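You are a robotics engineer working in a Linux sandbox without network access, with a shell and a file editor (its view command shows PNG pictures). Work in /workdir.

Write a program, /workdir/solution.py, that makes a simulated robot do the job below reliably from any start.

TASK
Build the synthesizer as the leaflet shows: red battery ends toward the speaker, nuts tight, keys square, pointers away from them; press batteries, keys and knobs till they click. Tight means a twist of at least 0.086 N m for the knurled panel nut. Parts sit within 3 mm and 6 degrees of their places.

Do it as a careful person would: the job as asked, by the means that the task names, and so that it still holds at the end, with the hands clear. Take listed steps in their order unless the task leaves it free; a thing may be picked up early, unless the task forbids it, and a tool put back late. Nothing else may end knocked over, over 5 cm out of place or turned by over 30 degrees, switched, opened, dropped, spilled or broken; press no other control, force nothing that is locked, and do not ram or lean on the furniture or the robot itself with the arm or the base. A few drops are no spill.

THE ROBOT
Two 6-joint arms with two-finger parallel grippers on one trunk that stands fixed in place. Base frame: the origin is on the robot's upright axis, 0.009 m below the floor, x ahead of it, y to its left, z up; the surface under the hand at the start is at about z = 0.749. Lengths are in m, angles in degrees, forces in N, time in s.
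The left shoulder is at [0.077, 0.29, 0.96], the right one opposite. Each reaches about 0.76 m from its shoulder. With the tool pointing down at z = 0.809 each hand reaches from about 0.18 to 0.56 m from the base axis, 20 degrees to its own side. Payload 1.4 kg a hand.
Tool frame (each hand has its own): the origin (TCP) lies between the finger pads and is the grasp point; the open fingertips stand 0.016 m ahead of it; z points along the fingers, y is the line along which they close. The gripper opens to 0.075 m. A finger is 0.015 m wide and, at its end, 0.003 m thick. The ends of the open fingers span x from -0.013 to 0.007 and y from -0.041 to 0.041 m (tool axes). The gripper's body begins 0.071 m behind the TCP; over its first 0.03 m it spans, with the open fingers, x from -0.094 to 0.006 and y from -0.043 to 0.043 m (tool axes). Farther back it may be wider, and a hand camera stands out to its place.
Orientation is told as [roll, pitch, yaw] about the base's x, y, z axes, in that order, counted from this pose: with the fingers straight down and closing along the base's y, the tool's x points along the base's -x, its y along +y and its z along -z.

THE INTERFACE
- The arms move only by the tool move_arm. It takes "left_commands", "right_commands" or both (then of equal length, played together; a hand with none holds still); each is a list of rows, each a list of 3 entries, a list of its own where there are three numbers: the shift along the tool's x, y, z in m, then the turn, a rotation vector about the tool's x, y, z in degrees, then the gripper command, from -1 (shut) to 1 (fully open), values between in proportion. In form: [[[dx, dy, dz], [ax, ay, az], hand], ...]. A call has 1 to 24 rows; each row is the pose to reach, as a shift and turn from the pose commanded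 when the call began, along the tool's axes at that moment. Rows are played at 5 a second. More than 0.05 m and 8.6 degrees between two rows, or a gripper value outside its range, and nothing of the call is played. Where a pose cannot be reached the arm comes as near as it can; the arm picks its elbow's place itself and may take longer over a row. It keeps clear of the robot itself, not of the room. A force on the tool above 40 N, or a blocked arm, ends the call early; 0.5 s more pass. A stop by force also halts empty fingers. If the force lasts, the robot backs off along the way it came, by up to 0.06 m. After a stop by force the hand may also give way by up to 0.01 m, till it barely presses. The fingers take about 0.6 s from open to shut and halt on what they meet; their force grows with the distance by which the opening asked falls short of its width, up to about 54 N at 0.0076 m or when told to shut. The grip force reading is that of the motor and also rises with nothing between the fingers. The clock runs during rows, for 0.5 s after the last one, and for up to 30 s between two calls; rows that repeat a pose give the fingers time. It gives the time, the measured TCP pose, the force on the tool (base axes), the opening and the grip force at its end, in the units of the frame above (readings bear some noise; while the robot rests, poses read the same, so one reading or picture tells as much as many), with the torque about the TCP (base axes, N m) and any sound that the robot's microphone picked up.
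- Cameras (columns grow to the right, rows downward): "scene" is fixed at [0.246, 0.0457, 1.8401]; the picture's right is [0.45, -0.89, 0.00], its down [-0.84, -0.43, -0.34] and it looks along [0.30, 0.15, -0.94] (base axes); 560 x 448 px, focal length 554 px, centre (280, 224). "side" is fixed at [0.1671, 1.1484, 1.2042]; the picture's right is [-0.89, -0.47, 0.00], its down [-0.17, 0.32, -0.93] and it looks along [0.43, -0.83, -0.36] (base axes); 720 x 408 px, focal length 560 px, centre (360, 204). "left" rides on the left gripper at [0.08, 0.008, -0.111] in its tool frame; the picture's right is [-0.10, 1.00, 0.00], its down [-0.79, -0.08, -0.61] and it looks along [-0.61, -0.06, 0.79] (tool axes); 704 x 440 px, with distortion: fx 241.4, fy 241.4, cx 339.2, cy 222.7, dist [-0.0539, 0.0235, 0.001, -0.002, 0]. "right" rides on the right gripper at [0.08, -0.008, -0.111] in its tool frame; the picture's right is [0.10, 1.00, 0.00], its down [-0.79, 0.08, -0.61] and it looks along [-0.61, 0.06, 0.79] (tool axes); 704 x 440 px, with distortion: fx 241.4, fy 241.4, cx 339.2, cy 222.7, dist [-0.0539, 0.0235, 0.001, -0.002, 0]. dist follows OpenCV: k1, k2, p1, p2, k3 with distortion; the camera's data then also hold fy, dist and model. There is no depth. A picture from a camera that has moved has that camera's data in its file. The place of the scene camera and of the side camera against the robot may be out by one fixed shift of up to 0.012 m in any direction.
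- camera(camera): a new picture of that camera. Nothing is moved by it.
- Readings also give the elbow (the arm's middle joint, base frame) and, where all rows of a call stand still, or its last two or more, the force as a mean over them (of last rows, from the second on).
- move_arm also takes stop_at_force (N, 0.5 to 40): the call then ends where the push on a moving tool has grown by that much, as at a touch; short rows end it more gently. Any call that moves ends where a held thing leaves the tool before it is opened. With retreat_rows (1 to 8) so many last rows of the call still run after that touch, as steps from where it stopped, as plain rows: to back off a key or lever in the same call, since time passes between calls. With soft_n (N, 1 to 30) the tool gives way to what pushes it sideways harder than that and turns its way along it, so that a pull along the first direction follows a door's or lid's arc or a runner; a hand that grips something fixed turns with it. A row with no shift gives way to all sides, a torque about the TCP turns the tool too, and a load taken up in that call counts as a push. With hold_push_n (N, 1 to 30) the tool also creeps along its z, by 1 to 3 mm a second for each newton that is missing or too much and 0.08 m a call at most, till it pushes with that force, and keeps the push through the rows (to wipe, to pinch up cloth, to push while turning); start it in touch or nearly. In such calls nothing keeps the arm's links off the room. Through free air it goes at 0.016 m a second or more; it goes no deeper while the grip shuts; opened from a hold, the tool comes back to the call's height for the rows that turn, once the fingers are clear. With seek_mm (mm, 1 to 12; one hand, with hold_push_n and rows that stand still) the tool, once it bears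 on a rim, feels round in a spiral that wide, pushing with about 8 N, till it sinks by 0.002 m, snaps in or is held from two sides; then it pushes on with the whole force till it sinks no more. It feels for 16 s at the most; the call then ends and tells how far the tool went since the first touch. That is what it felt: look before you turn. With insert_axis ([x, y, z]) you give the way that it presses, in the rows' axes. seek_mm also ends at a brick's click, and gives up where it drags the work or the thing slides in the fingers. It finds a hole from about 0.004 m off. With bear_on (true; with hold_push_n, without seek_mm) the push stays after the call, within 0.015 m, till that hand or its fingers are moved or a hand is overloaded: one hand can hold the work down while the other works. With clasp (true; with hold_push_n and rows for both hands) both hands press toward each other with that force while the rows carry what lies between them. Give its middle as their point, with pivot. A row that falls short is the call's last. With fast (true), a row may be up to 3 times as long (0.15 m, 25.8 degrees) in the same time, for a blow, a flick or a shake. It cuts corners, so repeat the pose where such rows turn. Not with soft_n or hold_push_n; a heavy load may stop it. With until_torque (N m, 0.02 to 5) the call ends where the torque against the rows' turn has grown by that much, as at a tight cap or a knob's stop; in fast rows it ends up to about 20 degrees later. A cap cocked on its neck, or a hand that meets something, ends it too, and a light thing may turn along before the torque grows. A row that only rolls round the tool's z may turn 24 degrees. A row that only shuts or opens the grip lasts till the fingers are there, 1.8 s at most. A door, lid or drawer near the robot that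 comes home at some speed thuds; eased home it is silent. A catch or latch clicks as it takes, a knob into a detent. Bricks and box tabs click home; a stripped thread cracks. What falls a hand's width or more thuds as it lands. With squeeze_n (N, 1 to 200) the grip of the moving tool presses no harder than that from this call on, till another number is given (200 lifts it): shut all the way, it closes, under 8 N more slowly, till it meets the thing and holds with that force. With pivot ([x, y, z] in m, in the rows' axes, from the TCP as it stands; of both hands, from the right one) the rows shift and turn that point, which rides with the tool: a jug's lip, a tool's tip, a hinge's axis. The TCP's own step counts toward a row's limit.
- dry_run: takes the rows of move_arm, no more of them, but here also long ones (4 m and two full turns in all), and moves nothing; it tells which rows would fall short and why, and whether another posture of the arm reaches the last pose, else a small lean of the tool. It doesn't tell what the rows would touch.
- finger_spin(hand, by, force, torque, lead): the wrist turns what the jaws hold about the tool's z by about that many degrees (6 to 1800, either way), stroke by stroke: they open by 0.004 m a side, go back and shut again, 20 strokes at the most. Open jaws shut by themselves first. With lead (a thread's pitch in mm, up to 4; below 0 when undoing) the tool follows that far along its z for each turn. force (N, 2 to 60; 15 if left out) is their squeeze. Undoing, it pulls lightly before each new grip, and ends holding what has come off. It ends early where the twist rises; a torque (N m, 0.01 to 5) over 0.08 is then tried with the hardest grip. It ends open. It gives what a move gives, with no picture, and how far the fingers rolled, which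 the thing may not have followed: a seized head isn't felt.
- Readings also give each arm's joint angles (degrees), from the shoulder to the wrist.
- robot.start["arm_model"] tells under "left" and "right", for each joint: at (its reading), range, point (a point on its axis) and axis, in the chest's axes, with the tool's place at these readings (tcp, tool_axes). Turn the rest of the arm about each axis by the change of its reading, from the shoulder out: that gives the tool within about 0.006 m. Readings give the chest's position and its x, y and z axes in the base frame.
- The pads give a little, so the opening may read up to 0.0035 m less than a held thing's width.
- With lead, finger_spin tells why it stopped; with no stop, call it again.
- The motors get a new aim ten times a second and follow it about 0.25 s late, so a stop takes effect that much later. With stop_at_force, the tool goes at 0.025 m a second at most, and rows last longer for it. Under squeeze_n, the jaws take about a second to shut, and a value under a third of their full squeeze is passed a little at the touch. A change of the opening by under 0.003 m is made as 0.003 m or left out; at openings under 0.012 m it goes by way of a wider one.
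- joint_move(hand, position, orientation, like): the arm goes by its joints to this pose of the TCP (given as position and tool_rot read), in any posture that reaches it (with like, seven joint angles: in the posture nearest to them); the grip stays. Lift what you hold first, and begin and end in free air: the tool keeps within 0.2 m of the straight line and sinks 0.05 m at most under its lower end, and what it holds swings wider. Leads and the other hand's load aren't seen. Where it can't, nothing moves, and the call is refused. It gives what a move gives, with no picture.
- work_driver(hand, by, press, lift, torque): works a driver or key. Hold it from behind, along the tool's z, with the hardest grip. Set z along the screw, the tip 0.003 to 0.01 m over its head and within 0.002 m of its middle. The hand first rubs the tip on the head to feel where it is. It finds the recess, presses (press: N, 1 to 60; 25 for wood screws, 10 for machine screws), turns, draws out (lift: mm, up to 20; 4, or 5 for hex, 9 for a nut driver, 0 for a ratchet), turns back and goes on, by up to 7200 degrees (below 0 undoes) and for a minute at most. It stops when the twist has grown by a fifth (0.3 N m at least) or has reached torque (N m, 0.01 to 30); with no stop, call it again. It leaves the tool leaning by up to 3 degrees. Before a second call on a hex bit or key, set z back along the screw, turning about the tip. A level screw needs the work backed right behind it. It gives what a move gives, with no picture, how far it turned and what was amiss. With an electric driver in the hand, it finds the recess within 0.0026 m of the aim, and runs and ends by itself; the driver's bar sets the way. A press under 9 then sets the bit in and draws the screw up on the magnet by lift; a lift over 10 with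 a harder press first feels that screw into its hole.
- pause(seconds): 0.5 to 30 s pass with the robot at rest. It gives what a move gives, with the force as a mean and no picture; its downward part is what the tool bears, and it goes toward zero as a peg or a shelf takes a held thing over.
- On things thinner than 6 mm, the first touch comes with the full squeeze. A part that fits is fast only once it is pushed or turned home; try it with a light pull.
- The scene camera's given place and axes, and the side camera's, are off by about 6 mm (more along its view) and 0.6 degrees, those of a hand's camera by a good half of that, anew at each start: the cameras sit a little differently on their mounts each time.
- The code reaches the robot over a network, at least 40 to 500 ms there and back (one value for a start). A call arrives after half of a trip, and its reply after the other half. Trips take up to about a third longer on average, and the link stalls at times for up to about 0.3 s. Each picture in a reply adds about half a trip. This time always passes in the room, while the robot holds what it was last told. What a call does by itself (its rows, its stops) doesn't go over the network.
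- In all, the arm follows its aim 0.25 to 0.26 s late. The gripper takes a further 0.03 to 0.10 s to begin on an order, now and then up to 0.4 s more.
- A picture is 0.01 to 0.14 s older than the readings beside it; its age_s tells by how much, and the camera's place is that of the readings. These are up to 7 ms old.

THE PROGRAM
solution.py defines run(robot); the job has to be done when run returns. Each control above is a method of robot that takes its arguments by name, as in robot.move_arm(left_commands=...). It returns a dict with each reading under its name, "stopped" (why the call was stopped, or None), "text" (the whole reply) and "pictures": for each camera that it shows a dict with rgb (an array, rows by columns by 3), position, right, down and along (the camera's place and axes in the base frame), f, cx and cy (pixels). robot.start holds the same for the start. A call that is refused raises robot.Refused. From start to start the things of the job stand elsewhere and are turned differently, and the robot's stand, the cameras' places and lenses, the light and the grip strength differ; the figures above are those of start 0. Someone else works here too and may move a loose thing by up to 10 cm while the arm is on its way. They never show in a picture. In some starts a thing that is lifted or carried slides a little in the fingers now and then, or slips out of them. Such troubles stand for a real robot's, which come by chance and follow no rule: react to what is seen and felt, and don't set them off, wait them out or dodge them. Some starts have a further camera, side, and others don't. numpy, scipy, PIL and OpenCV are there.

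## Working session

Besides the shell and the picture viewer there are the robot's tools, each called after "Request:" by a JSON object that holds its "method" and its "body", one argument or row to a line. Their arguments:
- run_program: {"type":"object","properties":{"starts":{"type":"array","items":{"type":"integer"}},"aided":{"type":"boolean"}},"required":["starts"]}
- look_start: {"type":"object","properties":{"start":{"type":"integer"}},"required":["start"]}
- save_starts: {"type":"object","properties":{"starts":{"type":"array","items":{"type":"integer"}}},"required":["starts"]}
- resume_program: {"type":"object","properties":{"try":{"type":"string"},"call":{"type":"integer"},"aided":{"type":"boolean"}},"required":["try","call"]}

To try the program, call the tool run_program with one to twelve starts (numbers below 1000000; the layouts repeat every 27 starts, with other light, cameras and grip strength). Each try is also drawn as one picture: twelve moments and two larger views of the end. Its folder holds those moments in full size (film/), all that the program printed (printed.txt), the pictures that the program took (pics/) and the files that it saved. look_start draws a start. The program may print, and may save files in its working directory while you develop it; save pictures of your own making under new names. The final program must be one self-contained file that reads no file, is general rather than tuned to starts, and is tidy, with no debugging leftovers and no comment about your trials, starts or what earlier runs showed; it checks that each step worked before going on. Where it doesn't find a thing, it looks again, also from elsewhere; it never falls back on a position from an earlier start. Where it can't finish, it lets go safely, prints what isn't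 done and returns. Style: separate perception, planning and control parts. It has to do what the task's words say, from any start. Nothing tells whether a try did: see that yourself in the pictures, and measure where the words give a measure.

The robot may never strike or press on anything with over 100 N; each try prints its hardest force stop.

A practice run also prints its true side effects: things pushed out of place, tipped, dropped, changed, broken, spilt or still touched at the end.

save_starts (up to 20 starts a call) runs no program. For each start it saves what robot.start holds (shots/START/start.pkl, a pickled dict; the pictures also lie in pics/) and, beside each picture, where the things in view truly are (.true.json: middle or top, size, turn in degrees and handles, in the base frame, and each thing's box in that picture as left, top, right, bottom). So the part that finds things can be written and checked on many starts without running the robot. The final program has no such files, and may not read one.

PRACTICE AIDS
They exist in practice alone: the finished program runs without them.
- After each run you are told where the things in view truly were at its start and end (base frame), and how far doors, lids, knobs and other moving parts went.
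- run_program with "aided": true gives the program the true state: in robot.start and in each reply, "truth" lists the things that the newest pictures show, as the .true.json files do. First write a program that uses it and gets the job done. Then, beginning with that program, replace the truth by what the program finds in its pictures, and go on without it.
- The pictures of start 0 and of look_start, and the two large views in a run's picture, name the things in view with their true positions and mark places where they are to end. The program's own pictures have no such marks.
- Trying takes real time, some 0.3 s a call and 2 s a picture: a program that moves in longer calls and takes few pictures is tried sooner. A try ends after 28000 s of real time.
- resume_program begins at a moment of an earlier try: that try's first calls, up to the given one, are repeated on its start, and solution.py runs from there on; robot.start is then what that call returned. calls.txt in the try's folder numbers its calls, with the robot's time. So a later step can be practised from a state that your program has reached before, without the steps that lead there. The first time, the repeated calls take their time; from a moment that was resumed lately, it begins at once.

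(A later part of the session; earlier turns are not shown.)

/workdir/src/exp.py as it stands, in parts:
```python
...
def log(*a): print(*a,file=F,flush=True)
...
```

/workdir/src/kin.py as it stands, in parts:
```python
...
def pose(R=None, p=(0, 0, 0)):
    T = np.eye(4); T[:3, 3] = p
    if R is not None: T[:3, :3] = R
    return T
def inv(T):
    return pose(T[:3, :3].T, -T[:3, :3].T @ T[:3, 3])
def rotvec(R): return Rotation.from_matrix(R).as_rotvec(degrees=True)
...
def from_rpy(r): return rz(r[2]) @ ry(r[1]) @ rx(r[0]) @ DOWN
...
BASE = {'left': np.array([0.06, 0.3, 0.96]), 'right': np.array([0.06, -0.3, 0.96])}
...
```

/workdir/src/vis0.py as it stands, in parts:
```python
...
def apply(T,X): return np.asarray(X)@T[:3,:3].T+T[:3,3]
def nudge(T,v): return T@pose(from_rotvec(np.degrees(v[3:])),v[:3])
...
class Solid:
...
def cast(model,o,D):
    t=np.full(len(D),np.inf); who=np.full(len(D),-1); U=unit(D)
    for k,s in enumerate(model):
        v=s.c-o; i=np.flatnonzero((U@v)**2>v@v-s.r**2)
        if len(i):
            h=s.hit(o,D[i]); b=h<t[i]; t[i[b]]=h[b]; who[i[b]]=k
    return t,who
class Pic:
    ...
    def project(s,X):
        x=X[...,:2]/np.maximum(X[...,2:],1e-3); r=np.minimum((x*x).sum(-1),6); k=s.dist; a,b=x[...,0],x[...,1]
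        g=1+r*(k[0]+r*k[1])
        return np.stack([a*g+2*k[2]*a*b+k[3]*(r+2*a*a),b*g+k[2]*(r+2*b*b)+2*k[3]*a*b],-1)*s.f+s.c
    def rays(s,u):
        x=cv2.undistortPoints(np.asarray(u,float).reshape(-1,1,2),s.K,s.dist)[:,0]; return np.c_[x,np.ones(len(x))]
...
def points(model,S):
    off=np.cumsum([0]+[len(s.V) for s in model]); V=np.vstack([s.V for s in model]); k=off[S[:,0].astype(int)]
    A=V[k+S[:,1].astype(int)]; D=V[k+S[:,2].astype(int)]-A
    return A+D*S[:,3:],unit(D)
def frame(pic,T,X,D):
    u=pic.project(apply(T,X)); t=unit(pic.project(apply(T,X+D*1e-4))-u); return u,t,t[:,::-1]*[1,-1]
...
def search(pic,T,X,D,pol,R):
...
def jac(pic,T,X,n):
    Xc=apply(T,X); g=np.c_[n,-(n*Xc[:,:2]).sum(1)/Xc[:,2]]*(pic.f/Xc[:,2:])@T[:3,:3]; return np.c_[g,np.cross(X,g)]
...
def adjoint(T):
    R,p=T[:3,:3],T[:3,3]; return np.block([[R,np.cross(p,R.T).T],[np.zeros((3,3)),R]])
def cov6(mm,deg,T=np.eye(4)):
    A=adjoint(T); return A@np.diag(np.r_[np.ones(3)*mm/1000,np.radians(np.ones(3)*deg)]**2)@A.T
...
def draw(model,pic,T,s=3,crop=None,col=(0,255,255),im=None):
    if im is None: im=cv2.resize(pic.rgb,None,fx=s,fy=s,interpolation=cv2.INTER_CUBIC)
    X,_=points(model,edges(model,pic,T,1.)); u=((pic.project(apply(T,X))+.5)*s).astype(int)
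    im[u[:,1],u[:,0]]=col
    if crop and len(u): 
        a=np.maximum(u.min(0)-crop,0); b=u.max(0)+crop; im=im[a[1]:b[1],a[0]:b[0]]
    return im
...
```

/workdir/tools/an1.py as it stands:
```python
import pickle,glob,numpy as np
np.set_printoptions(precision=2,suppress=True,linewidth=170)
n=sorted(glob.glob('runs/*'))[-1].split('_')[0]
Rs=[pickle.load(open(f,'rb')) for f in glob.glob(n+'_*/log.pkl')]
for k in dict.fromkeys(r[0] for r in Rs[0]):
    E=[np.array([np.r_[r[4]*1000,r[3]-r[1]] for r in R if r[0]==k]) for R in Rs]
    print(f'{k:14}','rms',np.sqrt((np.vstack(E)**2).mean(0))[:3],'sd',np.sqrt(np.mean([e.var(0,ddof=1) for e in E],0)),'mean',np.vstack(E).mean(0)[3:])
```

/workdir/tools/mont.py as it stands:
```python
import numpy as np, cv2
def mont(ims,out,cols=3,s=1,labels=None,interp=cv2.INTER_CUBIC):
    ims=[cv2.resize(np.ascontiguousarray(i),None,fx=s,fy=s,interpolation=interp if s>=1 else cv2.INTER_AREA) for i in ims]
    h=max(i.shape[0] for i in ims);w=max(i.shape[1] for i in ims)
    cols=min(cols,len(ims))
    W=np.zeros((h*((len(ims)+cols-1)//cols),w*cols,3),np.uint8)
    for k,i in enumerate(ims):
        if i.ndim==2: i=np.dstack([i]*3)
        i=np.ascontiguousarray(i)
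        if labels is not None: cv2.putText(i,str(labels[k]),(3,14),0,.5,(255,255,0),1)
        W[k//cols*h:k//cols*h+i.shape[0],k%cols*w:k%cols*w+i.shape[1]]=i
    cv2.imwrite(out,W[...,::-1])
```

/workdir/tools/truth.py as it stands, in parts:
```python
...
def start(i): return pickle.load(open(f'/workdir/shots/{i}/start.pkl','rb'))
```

Request:
{"method": "run_program", "body": {
  "starts": [2,17,5],
  "aided": true
}}

```text
start 2: the program ran to its end; ended at 275 s after 98 calls; force stops 0; side effects: none; picture: runs/007_start2/film.png
truly, at the start (base frame, m): synthesizer plinth middle [0.43, 0.248, 0.771], turned 30.0 degrees; speaker middle [0.391, 0.537, 0.756], turned 42.0 degrees; circuit board middle [0.487, 0.593, 0.768], turned -85.0 degrees; front panel middle [0.539, -0.019, 0.758], turned -90.0 degrees; battery middle [0.407, 0.699, 0.753], turned -91.0 degrees; battery middle [0.255, 0.564, 0.745], turned -111.0 degrees; knurled panel nut middle [0.331, 0.03, 0.753], turned 33.0 degrees; knurled panel nut middle [0.412, -0.04, 0.753], turned 176.0 degrees; key cap middle [0.466, 0.066, 0.753], turned -82.0 degrees; key cap middle [0.459, 0.032, 0.753], turned -90.0 degrees; key cap middle [0.457, -0.071, 0.753], turned 129.0 degrees; key cap middle [0.466, -0.157, 0.749], turned 2.0 degrees; key cap middle [0.459, -0.118, 0.753], turned -90.0 degrees; red knob middle [0.34, -0.076, 0.754], turned 13.0 degrees; yellow knob middle [0.327, -0.116, 0.754], turned 178.0 degrees; green knob middle [0.367, -0.135, 0.754], turned -172.0 degrees
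truly, at the end (base frame, m): synthesizer plinth middle [0.43, 0.248, 0.771], turned 30.0 degrees; speaker middle [0.391, 0.537, 0.756], turned 42.0 degrees; circuit board middle [0.487, 0.593, 0.768], turned -85.0 degrees; front panel middle [0.539, -0.019, 0.758], turned -90.0 degrees; battery middle [0.407, 0.699, 0.753], turned -91.0 degrees; battery middle [0.255, 0.564, 0.745], turned -111.0 degrees; knurled panel nut middle [0.331, 0.03, 0.753], turned 33.0 degrees; knurled panel nut middle [0.412, -0.04, 0.753], turned 176.0 degrees; key cap middle [0.466, 0.066, 0.753], turned -82.0 degrees; key cap middle [0.459, 0.032, 0.753], turned -90.0 degrees; key cap middle [0.457, -0.071, 0.753], turned 129.0 degrees; key cap middle [0.466, -0.157, 0.749], turned 2.0 degrees; key cap middle [0.459, -0.118, 0.753], turned -90.0 degrees; red knob middle [0.34, -0.076, 0.754], turned 13.0 degrees; yellow knob middle [0.327, -0.116, 0.754], turned 178.0 degrees; green knob middle [0.367, -0.135, 0.754], turned -172.0 degrees

start 17: the program ran to its end; ended at 256 s after 98 calls; force stops 0; side effects: none; picture: runs/007_start17/film.png
truly, at the start (base frame, m): synthesizer plinth middle [0.517, 0.168, 0.778], turned -3.0 degrees; speaker middle [0.497, 0.412, 0.76], turned 127.0 degrees; circuit board middle [0.664, 0.511, 0.776], turned -90.0 degrees; front panel middle [0.64, -0.06, 0.765], turned -97.0 degrees; battery middle [0.467, 0.568, 0.756], turned -28.0 degrees; battery middle [0.439, 0.545, 0.752], turned -106.0 degrees; knurled panel nut middle [0.393, -0.035, 0.752], turned -143.0 degrees; knurled panel nut middle [0.453, -0.113, 0.76], turned 177.0 degrees; key cap middle [0.595, 0.058, 0.76], turned -140.0 degrees;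 key cap middle [0.571, 0.01, 0.76], turned -165.0 degrees; key cap middle [0.56, -0.05, 0.76], turned -97.0 degrees; key cap middle [0.554, -0.1, 0.76], turned -97.0 degrees; key cap middle [0.548, -0.15, 0.76], turned -97.0 degrees; red knob middle [0.483, -0.183, 0.754], turned 13.0 degrees; yellow knob middle [0.516, 0.017, 0.761], turned 28.0 degrees; green knob middle [0.349, 0.03, 0.753], turned 33.0 degrees
truly, at the end (base frame, m): synthesizer plinth middle [0.517, 0.168, 0.778], turned -3.0 degrees; speaker middle [0.497, 0.412, 0.76], turned 127.0 degrees; circuit board middle [0.664, 0.511, 0.776], turned -90.0 degrees; front panel middle [0.64, -0.06, 0.765], turned -97.0 degrees; battery middle [0.467, 0.568, 0.756], turned -28.0 degrees; battery middle [0.439, 0.545, 0.752], turned -106.0 degrees; knurled panel nut middle [0.393, -0.035, 0.752], turned -143.0 degrees; knurled panel nut middle [0.453, -0.113, 0.76], turned 177.0 degrees; key cap middle [0.595, 0.058, 0.76], turned -140.0 degrees; key cap middle [0.571, 0.01, 0.76], turned -165.0 degrees; key cap middle [0.56, -0.05, 0.76], turned -97.0 degrees; key cap middle [0.554, -0.1, 0.76], turned -97.0 degrees; key cap middle [0.548, -0.15, 0.76], turned -97.0 degrees; red knob middle [0.483, -0.183, 0.754], turned 13.0 degrees; yellow knob middle [0.516, 0.017, 0.761], turned 28.0 degrees; green knob middle [0.349, 0.03, 0.753], turned 33.0 degrees

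start 5: the program ran to its end; ended at 295 s after 98 calls; force stops 0; side effects: none; picture: runs/007_start5/film.png
truly, at the start (base frame, m): synthesizer plinth middle [0.311, 0.236, 0.777], turned 20.0 degrees; speaker middle [0.414, 0.422, 0.762], turned -48.0 degrees; circuit board middle [0.572, 0.429, 0.772], turned 61.0 degrees; front panel middle [0.542, -0.109, 0.763], turned -96.0 degrees; battery middle [0.494, 0.569, 0.759], turned 96.0 degrees; battery middle [0.321, 0.488, 0.751], turned 4.0 degrees; knurled panel nut middle [0.361, -0.11, 0.758], turned -97.0 degrees; knurled panel nut middle [0.208, 0.036, 0.75], turned 173.0 degrees; key cap middle [0.49, -0.015, 0.758], turned 158.0 degrees; key cap middle [0.467, -0.052, 0.758], turned -96.0 degrees; key cap middle [0.486, -0.096, 0.758], turned -150.0 degrees; key cap middle [0.458, -0.151, 0.758], turned -96.0 degrees; key cap middle [0.454, -0.211, 0.758], turned -20.0 degrees; red knob middle [0.361, -0.053, 0.76], turned -61.0 degrees; yellow knob middle [0.324, -0.117, 0.76], turned -35.0 degrees; green knob middle [0.392, -0.21, 0.76], turned -173.0 degrees
truly, at the end (base frame, m): synthesizer plinth middle [0.311, 0.236, 0.777], turned 20.0 degrees; speaker middle [0.414, 0.422, 0.762], turned -48.0 degrees; circuit board middle [0.572, 0.429, 0.772], turned 61.0 degrees; front panel middle [0.542, -0.109, 0.763], turned -96.0 degrees; battery middle [0.494, 0.569, 0.759], turned 96.0 degrees; battery middle [0.321, 0.488, 0.751], turned 4.0 degrees; knurled panel nut middle [0.361, -0.11, 0.758], turned -97.0 degrees; knurled panel nut middle [0.208, 0.036, 0.75], turned 173.0 degrees; key cap middle [0.49, -0.015, 0.758], turned 158.0 degrees; key cap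 middle [0.467, -0.052, 0.758], turned -96.0 degrees; key cap middle [0.486, -0.096, 0.758], turned -150.0 degrees; key cap middle [0.458, -0.151, 0.758], turned -96.0 degrees; key cap middle [0.454, -0.211, 0.758], turned -20.0 degrees; red knob middle [0.361, -0.053, 0.76], turned -61.0 degrees; yellow knob middle [0.324, -0.117, 0.76], turned -35.0 degrees; green knob middle [0.392, -0.21, 0.76], turned -173.0 degrees
```

```bash
cd /workdir; python3 tools/an1.py
```

```text
plain          rms [1.21 0.99 3.21] sd [1.28 1.04 3.29 0.22 0.68 0.41 0.25 0.27 0.28] mean [ 0.01  0.16 -0.03  0.01  0.07  0.16]
ff             rms [1.22 0.93 1.43] sd [1.2  0.92 1.31 0.12 0.13 0.31 0.24 0.21 0.19] mean [ 0.01  0.05  0.09 -0.    0.06  0.01]
ff2            rms [1.27 0.77 1.54] sd [1.05 0.77 1.29 0.1  0.21 0.31 0.21 0.15 0.16] mean [ 0.02  0.04  0.12 -0.    0.03  0.02]
alt6_4_1       rms [0.97 0.73 0.95] sd [0.52 0.5  0.63 0.07 0.13 0.13 0.16 0.11 0.08] mean [-0.02  0.02  0.18 -0.03 -0.01 -0.07]
alt6_3_1.5     rms [1.06 0.65 1.16] sd [0.65 0.49 0.67 0.08 0.16 0.25 0.25 0.12 0.14] mean [-0.03  0.    0.24 -0.09 -0.08 -0.1 ]
alt6_2_0.8     rms [0.77 0.62 1.55] sd [0.62 0.51 0.99 0.09 0.14 0.21 0.18 0.1  0.11] mean [-0.01  0.17  0.05  0.   -0.01 -0.02]
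alt12_4_1      rms [0.84 0.75 1.19] sd [0.67 0.55 0.59 0.07 0.1  0.15 0.17 0.1  0.11] mean [-0.02  0.1   0.11 -0.02  0.01 -0.06]
alt12_3_1.5    rms [1.16 0.62 1.22] sd [0.67 0.53 0.72 0.09 0.11 0.17 0.17 0.12 0.1 ] mean [-0.    0.04  0.21 -0.06 -0.1  -0.1 ]
alt12_2_0.8    rms [0.93 0.61 1.16] sd [0.76 0.37 0.61 0.05 0.11 0.19 0.16 0.06 0.09] mean [ 0.01  0.14  0.05  0.04  0.04 -0.06]
sq12_2_.8      rms [1.07 0.7  1.33] sd [0.88 0.53 0.66 0.06 0.13 0.21 0.16 0.13 0.11] mean [-0.02  0.17  0.05  0.05 -0.01 -0.  ]
sq20_2_.8      rms [0.89 0.84 1.13] sd [0.67 0.56 0.46 0.08 0.1  0.16 0.13 0.13 0.13] mean [-0.04  0.11  0.09  0.01 -0.05 -0.05]
alt22          rms [0.69 0.61 1.1 ] sd [0.57 0.43 0.71 0.04 0.13 0.16 0.15 0.09 0.12] mean [-0.    0.14  0.02  0.04  0.03  0.  ]
```

```bash
cd /workdir
python3 - <<'E'
import sys,pickle; sys.path[:0]=['tools','src']
from mont import *; import truth
L=pickle.load(open('runs/006_start2/log.pkl','rb'))
ims=[L[i]['pic']['rgb'][160:360,150:550] for i in (0,4,6,10)]
mont(ims,'v/a.png',2,2)
E
```

```text
(no output)
```

View /workdir/v/a.png

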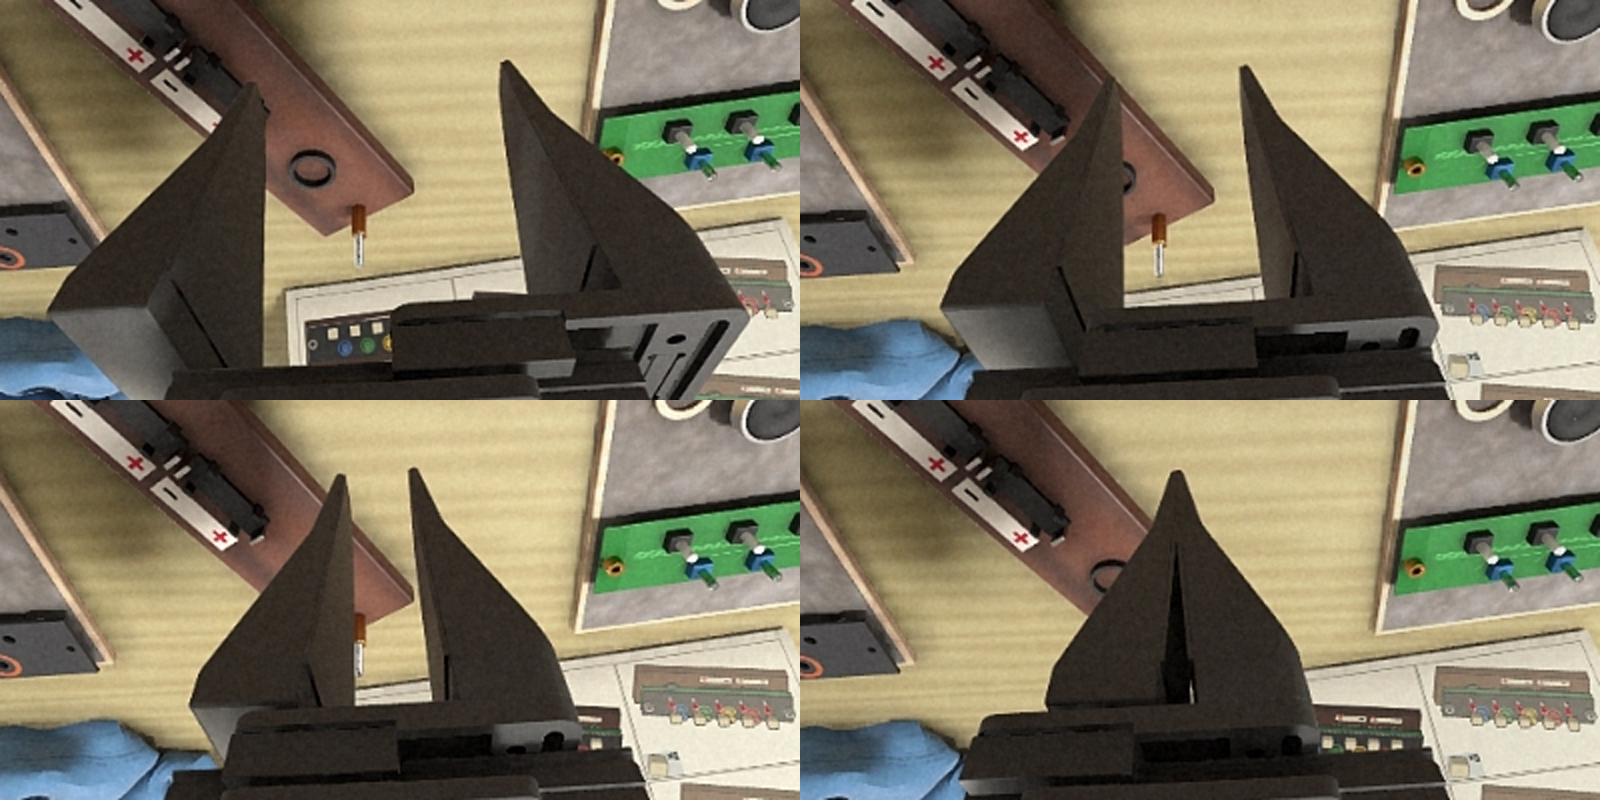

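```bash
cd /workdir; export OPENBLAS_NUM_THREADS=1; cat > tools/fi0.py <<'E'
import sys; sys.path[:0]=['tools','src']
from pl0 import *
import glob
def tool(r,h): return pose(from_rpy(r[h+'_tool_rot']),r[h+'_position'])
sts=sorted(int(f.split('/')[1]) for f in glob.glob('shots/*'))
MOUNT={}
for h in BASE:
    Ms=np.mean([inv(tool(s,h))@Pic(s['pictures'][h]).T for s in map(truth.start,sts)],0); u,_,v=np.linalg.svd(Ms[:3,:3]); MOUNT[h]=pose(u@v,Ms[:3,3])
    print(h,(Ms[:3,3]*1000),Rotation.from_matrix(u@v).as_euler('ZXZ',degrees=True))
L=pickle.load(open('runs/006_start2/log.pkl','rb')); p=Pic(L[0]['pic']); C=MOUNT['left']
for n,a,b,s in (('ltip',(275,202),(337,195.5),-1),('rtip',(402.5,190.5),(340,195.5),1),('lbase',(174,316),(273.5,310),-1),('lsh',(186,298),(277.5,292),-1),('kink',(426,218),(351,222),1),('r2',(490,265),(392,267),1),('rb',(524,314),(406,310),1),('linner',(224,312),(334,308),-1),('lin2',(262,238),(338,230),-1)):
    d=p.rays([a,b])@C[:3,:3].T; t=np.linalg.lstsq(np.c_[d[0],-d[1]],[0,s*.0375,0],rcond=None)[0]; print(n,(C[:3,3]+d[1]*t[1])*1000)
for u in ((282,217),(282,340),(400,205),(413,305)):
    d=(p.rays([u])@C[:3,:3].T)[0]; print(u,(C[:3,3]+d*((.0375 if u[0]>340 else -.0375)-C[1,3]+.004)/d[1])*1000)
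E
python3 tools/fi0.py; python3 - <<'E'
import sys,pickle; sys.path[:0]=['tools','src']
from mont import *; import truth
mont([truth.start(i)['pictures']['left']['rgb'][100:400,0:170] for i in (0,10,19,23)]+[truth.start(i)['pictures']['right']['rgb'][140:440,534:] for i in (0,10,19,23)],'v/a.png',8,1.2)
E
```

```text
left [  78.99    7.94 -111.22] [ -84.4    37.73 -180.  ]
right [  80.69   -7.41 -112.93] [-95.57  37.73 179.98]
ltip [ 5.11 -0.6  11.08]
rtip [ 3.24  1.   13.89]
lbase [  5.51 -22.54 -63.22]
lsh [  4.02 -23.26 -54.45]
kink [  4.6    6.62 -14.81]
r2 [  6.84  21.42 -48.14]
rb [  6.83  22.85 -66.92]
linner [  9.54  -0.55 -66.3 ]
lin2 [  5.93   0.2  -21.99]
(282, 217) [ -0.95 -33.5    2.27]
(282, 340) [-41.06 -33.5  -50.74]
(400, 205) [-18.6   41.5   30.48]
(413, 305) [-58.78  41.5  -23.45]
```

View /workdir/v/a.png

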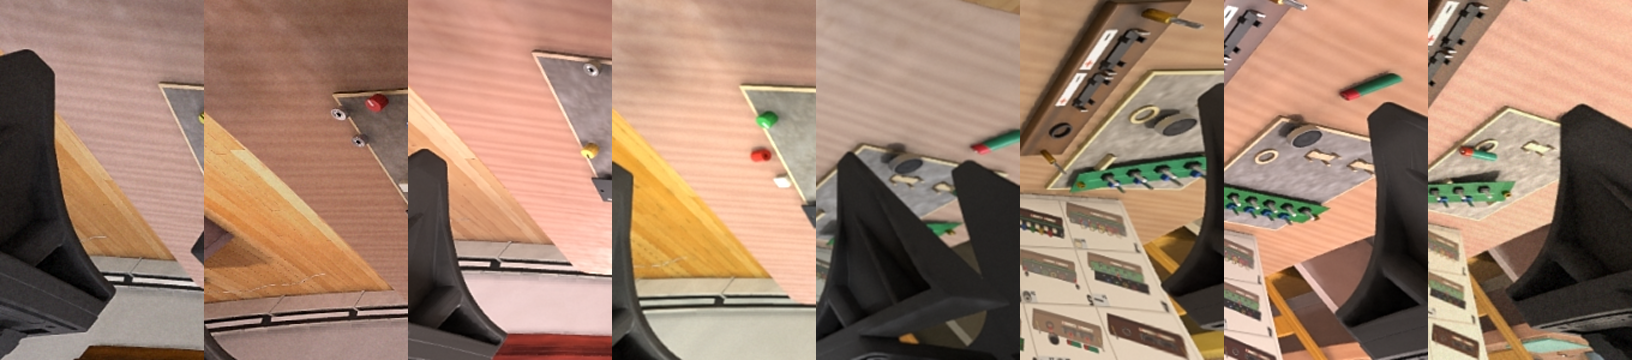

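```bash
cd /workdir; export OPENBLAS_NUM_THREADS=1; cat > tools/fi1.py <<'E'
import sys; sys.path[:0]=['tools','src']
from pl0 import *
import glob
def tool(r,h): return pose(from_rpy(r[h+'_tool_rot']),r[h+'_position'])
FP=dict(z0=14,f0=3,b0=-3,t0=2,z1=6,f1=4.5,b1=-7,t1=3.3,z2=-14,f2=5,b2=-18,t2=6.5,z3=-49,f3=6,b3=-45,t3=21.5,z4=-66,f4=7,b4=-60,t4=23,gap=0)
def finger(p,op):
    ring=lambda k,s:[(p[a+str(k)],s*(op*500+p['gap']+t),p['z%d'%k]) for a in 'fb' for t in (0,p['t%d'%k]*(1 if a=='f' else .7))]
    return [Solid(ring(k,s)+ring(k+1,s),'finger',crease=170) for s in (-1,1) for k in range(4)]
import vis0
_edges=vis0.edges
def sil(model,pic,T,step=3.):
    S=_edges(model,pic,T,step*.6); X,D=points(model,S); u,t,n=frame(pic,T,X,D)
    a,b=(cast(model,inv(T)[:3,3],pic.rays(u+k*n)@T[:3,:3])[1]<0 for k in (-.8,.8))
    return S[(a!=b)&(u[:,1]<292)]
def pol(model,pic,T,X,D):
    u,t,n=frame(pic,T,X,D); return np.where(cast(model,inv(T)[:3,3],pic.rays(u+.8*n)@T[:3,:3])[1]<0,1,-1)[:,None]*np.ones(3)/3**.5
vis0.edges=sil; vis0.polarity=pol
def log6(T): return np.r_[T[:3,3],np.radians(rotvec(T[:3,:3]))]
groups=[]
for i in sorted(int(f.split('/')[1]) for f in glob.glob('shots/*')):
    s=truth.start(i)
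    for h in BASE:
        p=Pic(s['pictures'][h]); M=inv(tool(s,h))@p.T; groups.append(dict(h=h,M=M,T=inv(M),pics=[(p,.075)]))
for h in BASE: print(h,np.std([np.r_[g['M'][:3,3]*1000,rotvec(g['M'][:3,:3])] for g in groups if g['h']==h],0))
for st in (2,17):
    L=pickle.load(open(f'runs/006_start{st}/log.pkl','rb'))
    for h in BASE:
        ls=[l for l in L if l['tag']=='finger' and l['cam']==h]; M=inv(tool(ls[0]['read'],h))@Pic(ls[0]['pic']).T
        groups.append(dict(h=h,M=M,T=inv(M),pics=[(Pic(l['pic']),l['read'][h+'_opening']) for l in ls]))
par=dict(FP); free=[k for k in FP if k not in ('z4',)]; PR=np.linalg.inv(cov6(3,.3))
for R in (12,10,8,6,5,4,3,3,2.5,2,2,2,2,2):
    H=np.eye(len(free))*(3 if R<9 else 1e9); b=np.zeros(len(free)); cache={}; rs=[]
    for g in groups:
        T=g['T']; As=[];Js=[];r_=[]
        for pic,op in g['pics']:
            if op not in cache: cache[op]=[finger(par,op)]+[finger({**par,k:par[k]+.01},op) for k in free]
            M=cache[op][0]; S=sil(M,pic,T); X,D=points(M,S); m,n,w=search(pic,T,X,D,pol(M,pic,T,X,D),R); u=pic.project(apply(T,X)); r=((m-u)*n).sum(1); W=np.sqrt(w)/(1+(r/R*2)**2)*1.; rs.append(np.median(abs(r)))
            As.append(np.array([((pic.project(apply(T,points(m,S)[0]))-u)*n).sum(1)/.01 for m in cache[op][1:]]).T*W[:,None]); Js.append(jac(pic,T,X,n)@adjoint(inv(T))*W[:,None]); r_.append(r*W); pic._im=None
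        e=log6(T@g['M']); A=np.vstack(As+[np.zeros((6,len(free)))]); J=np.vstack(Js+[np.sqrt(PR)]); r=np.concatenate(r_+[-np.sqrt(PR)@e]); g['lin']=(A,J,r)
        A=A-J@np.linalg.lstsq(J,A,rcond=None)[0]; H+=A.T@A; b+=A.T@r
    d=np.linalg.solve(H,b)
    for k,v in zip(free,d): par[k]=round(par[k]+float(v),2)
    for g in groups:
        A,J,r=g['lin']; g['T']=nudge(np.eye(4),np.linalg.lstsq(J,r-A@d,rcond=None)[0])@g['T']
print(np.mean(rs),par)
sc=np.r_[[1000]*3,[57.3]*3]
for h in BASE:
    E=np.array([log6(g['T']@g['M'])*sc for g in groups if g['h']==h]); A=np.array([np.r_[inv(g['T'])[:3,3]*1000,rotvec(inv(g['T'])[:3,:3])] for g in groups if g['h']==h])
    print(h,'err',E.mean(0),E.std(0),'abs',A.mean(0),A.std(0))
mont([draw(finger(par,op),pic,g['T'],3,10) for g,(pic,op) in ((groups[0],groups[0]['pics'][0]),(groups[-1],groups[-1]['pics'][3]))],'v/a.png',1)
E
time python3 tools/fi1.py
```

```text
left [0.37 0.16 0.45 0.06 0.06 0.04]
right [0.19 0.19 0.19 0.06 0.06 0.05]
0.21154634882616954 {'z0': 15.23, 'f0': 2.81, 'b0': -3.01, 't0': 1.83, 'z1': 15.0, 'f1': 5.1, 'b1': -7.17, 't1': 2.75, 'z2': -11.55, 'f2': 5.38, 'b2': -27.2, 't2': 7.06, 'z3': -48.75, 'f3': 6.01, 'b3': -47.12, 't3': 21.86, 'z4': -66, 'f4': 14.13, 'b4': -60.09, 't4': 17.82, 'gap': 0.27}
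left err [-0.22  0.31 -0.12  0.06  0.06  0.  ] [2.   1.79 4.31 0.17 0.15 0.18] abs [  79.14    8.17 -110.94  -28.43  -31.46   91.78] [3.21 1.88 3.25 0.17 0.22 0.16]
right err [ 0.6   0.48 -0.68 -0.01 -0.15  0.02] [1.91 1.82 3.48 0.17 0.14 0.24] abs [  80.59   -8.02 -112.1   -30.64  -27.59   81.04] [2.42 1.94 3.01 0.18 0.19 0.2 ]
real	0m20.027s
user	0m17.280s
sys	0m2.747s
```

View /workdir/v/a.png

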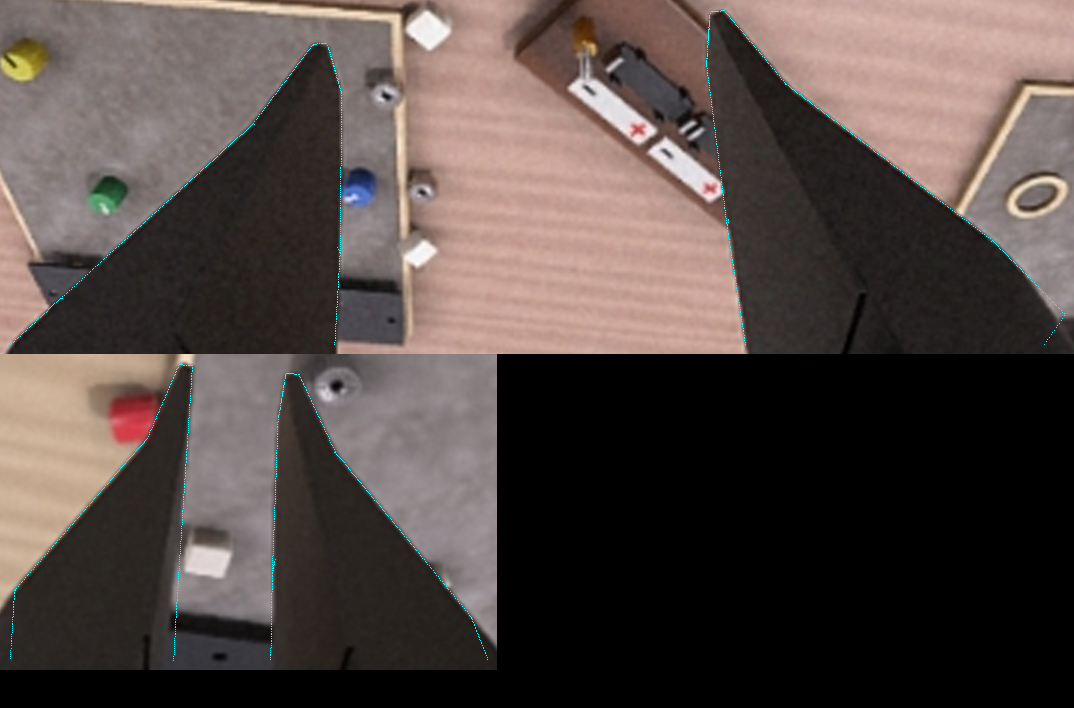

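```bash
cd /workdir && ls . src tools runs v && wc -l src/* tools/* && cat src/kin.py
```

```text
.:
pics
runs
shots
solution.py
src
start0
tools
v

runs:
003_start0
005_start1
005_start13
005_start2
005_start9
006_start17
006_start2
007_start17
007_start2
007_start5

src:
exp.py
kin.py
vis0.py

tools:
an1.py
cal0.py
crop.py
fi0.py
fi1.py
kin0.py
mont.py
pl0.py
truth.py

v:
a.png
b.png
c.png
m.png
pl.pkl
plpar.pkl
   27 src/exp.py
   47 src/kin.py
  142 src/vis0.py
    7 tools/an1.py
   28 tools/cal0.py
    4 tools/crop.py
   14 tools/fi0.py
   50 tools/fi1.py
   29 tools/kin0.py
   12 tools/mont.py
   32 tools/pl0.py
    8 tools/truth.py
  400 total
import numpy as np
from scipy.spatial.transform import Rotation

DOWN = np.diag([-1.0, 1.0, -1.0])
def rx(a):
    c, s = np.cos(np.radians(a)), np.sin(np.radians(a)); return np.array([[1, 0, 0], [0, c, -s], [0, s, c]])
def ry(a):
    c, s = np.cos(np.radians(a)), np.sin(np.radians(a)); return np.array([[c, 0, s], [0, 1, 0], [-s, 0, c]])
def rz(a):
    c, s = np.cos(np.radians(a)), np.sin(np.radians(a)); return np.array([[c, -s, 0], [s, c, 0], [0, 0, 1]])
def pose(R=None, p=(0, 0, 0)):
    T = np.eye(4); T[:3, 3] = p
    if R is not None: T[:3, :3] = R
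    return T
def inv(T):
    return pose(T[:3, :3].T, -T[:3, :3].T @ T[:3, 3])
def rotvec(R): return Rotation.from_matrix(R).as_rotvec(degrees=True)
def from_rotvec(v): return Rotation.from_rotvec(v, degrees=True).as_matrix()
def from_rpy(r): return rz(r[2]) @ ry(r[1]) @ rx(r[0]) @ DOWN
def to_rpy(R): return Rotation.from_matrix(R @ DOWN).as_euler('xyz', degrees=True)
BASE = {'left': np.array([0.06, 0.3, 0.96]), 'right': np.array([0.06, -0.3, 0.96])}
LOW = np.array([-148, -88, 2, -88, -88, -118.]); HIGH = np.array([148, 118, 175, 88, 88, 118.])
def joints(hand, a):
    s = -1 if hand == 'left' else 1
    return np.array([s * a[0], a[1], a[3], a[4], s * (a[5] - 90), s * a[6]])
def links(hand, q):
    T = pose(rz(q[0]), BASE[hand]); out = [T]
    for R, p in ((ry(q[1]), (.02, 0, 0)), (ry(q[2]), (0, 0, .264)), (ry(q[3]), (-.06, 0, .245)), (rx(q[4]), (0, 0, .074)), (rz(q[5]), (0, 0, 0)), (None, (.044, 0, .1663))):
        T = T @ pose(R, p); out.append(T)
    return out
def fk(hand, q): return links(hand, q)[-1]
L2 = np.hypot(.06, .245); A2 = np.degrees(np.arctan2(.06, .245))
def ik(hand, T):
    R = T[:3, :3]; W = T[:3, 3] - R @ [.044, 0, .1663] - BASE[hand]
    q1 = np.degrees(np.arctan2(W[1], W[0])); M = rz(-q1) @ R
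    phi = np.degrees(np.arctan2(M[0, 2], M[2, 2])) % 360
    q5 = -np.degrees(np.arcsin(np.clip(M[1, 2], -1, 1))); q6 = np.degrees(np.arctan2(M[1, 0], M[1, 1]))
    r = np.hypot(W[0], W[1]) - .02 - .074 * np.sin(np.radians(phi)); z = W[2] - .074 * np.cos(np.radians(phi))
    c = (r * r + z * z - .264 ** 2 - L2 ** 2) / (2 * .264 * L2)
    if abs(c) > 1: return None
    e = np.arccos(c)
    q2 = np.degrees(np.arctan2(r, z) - np.arctan2(L2 * np.sin(e), .264 + L2 * c)); q3 = np.degrees(e) + A2
    return np.array([q1, q2, q3, phi - q2 - q3, q5, q6])
def margin(hand, T):
    q = ik(hand, T)
    if q is None: return -99
    return min((q - LOW).min(), (HIGH - q).min(), q[2] - 28)
```

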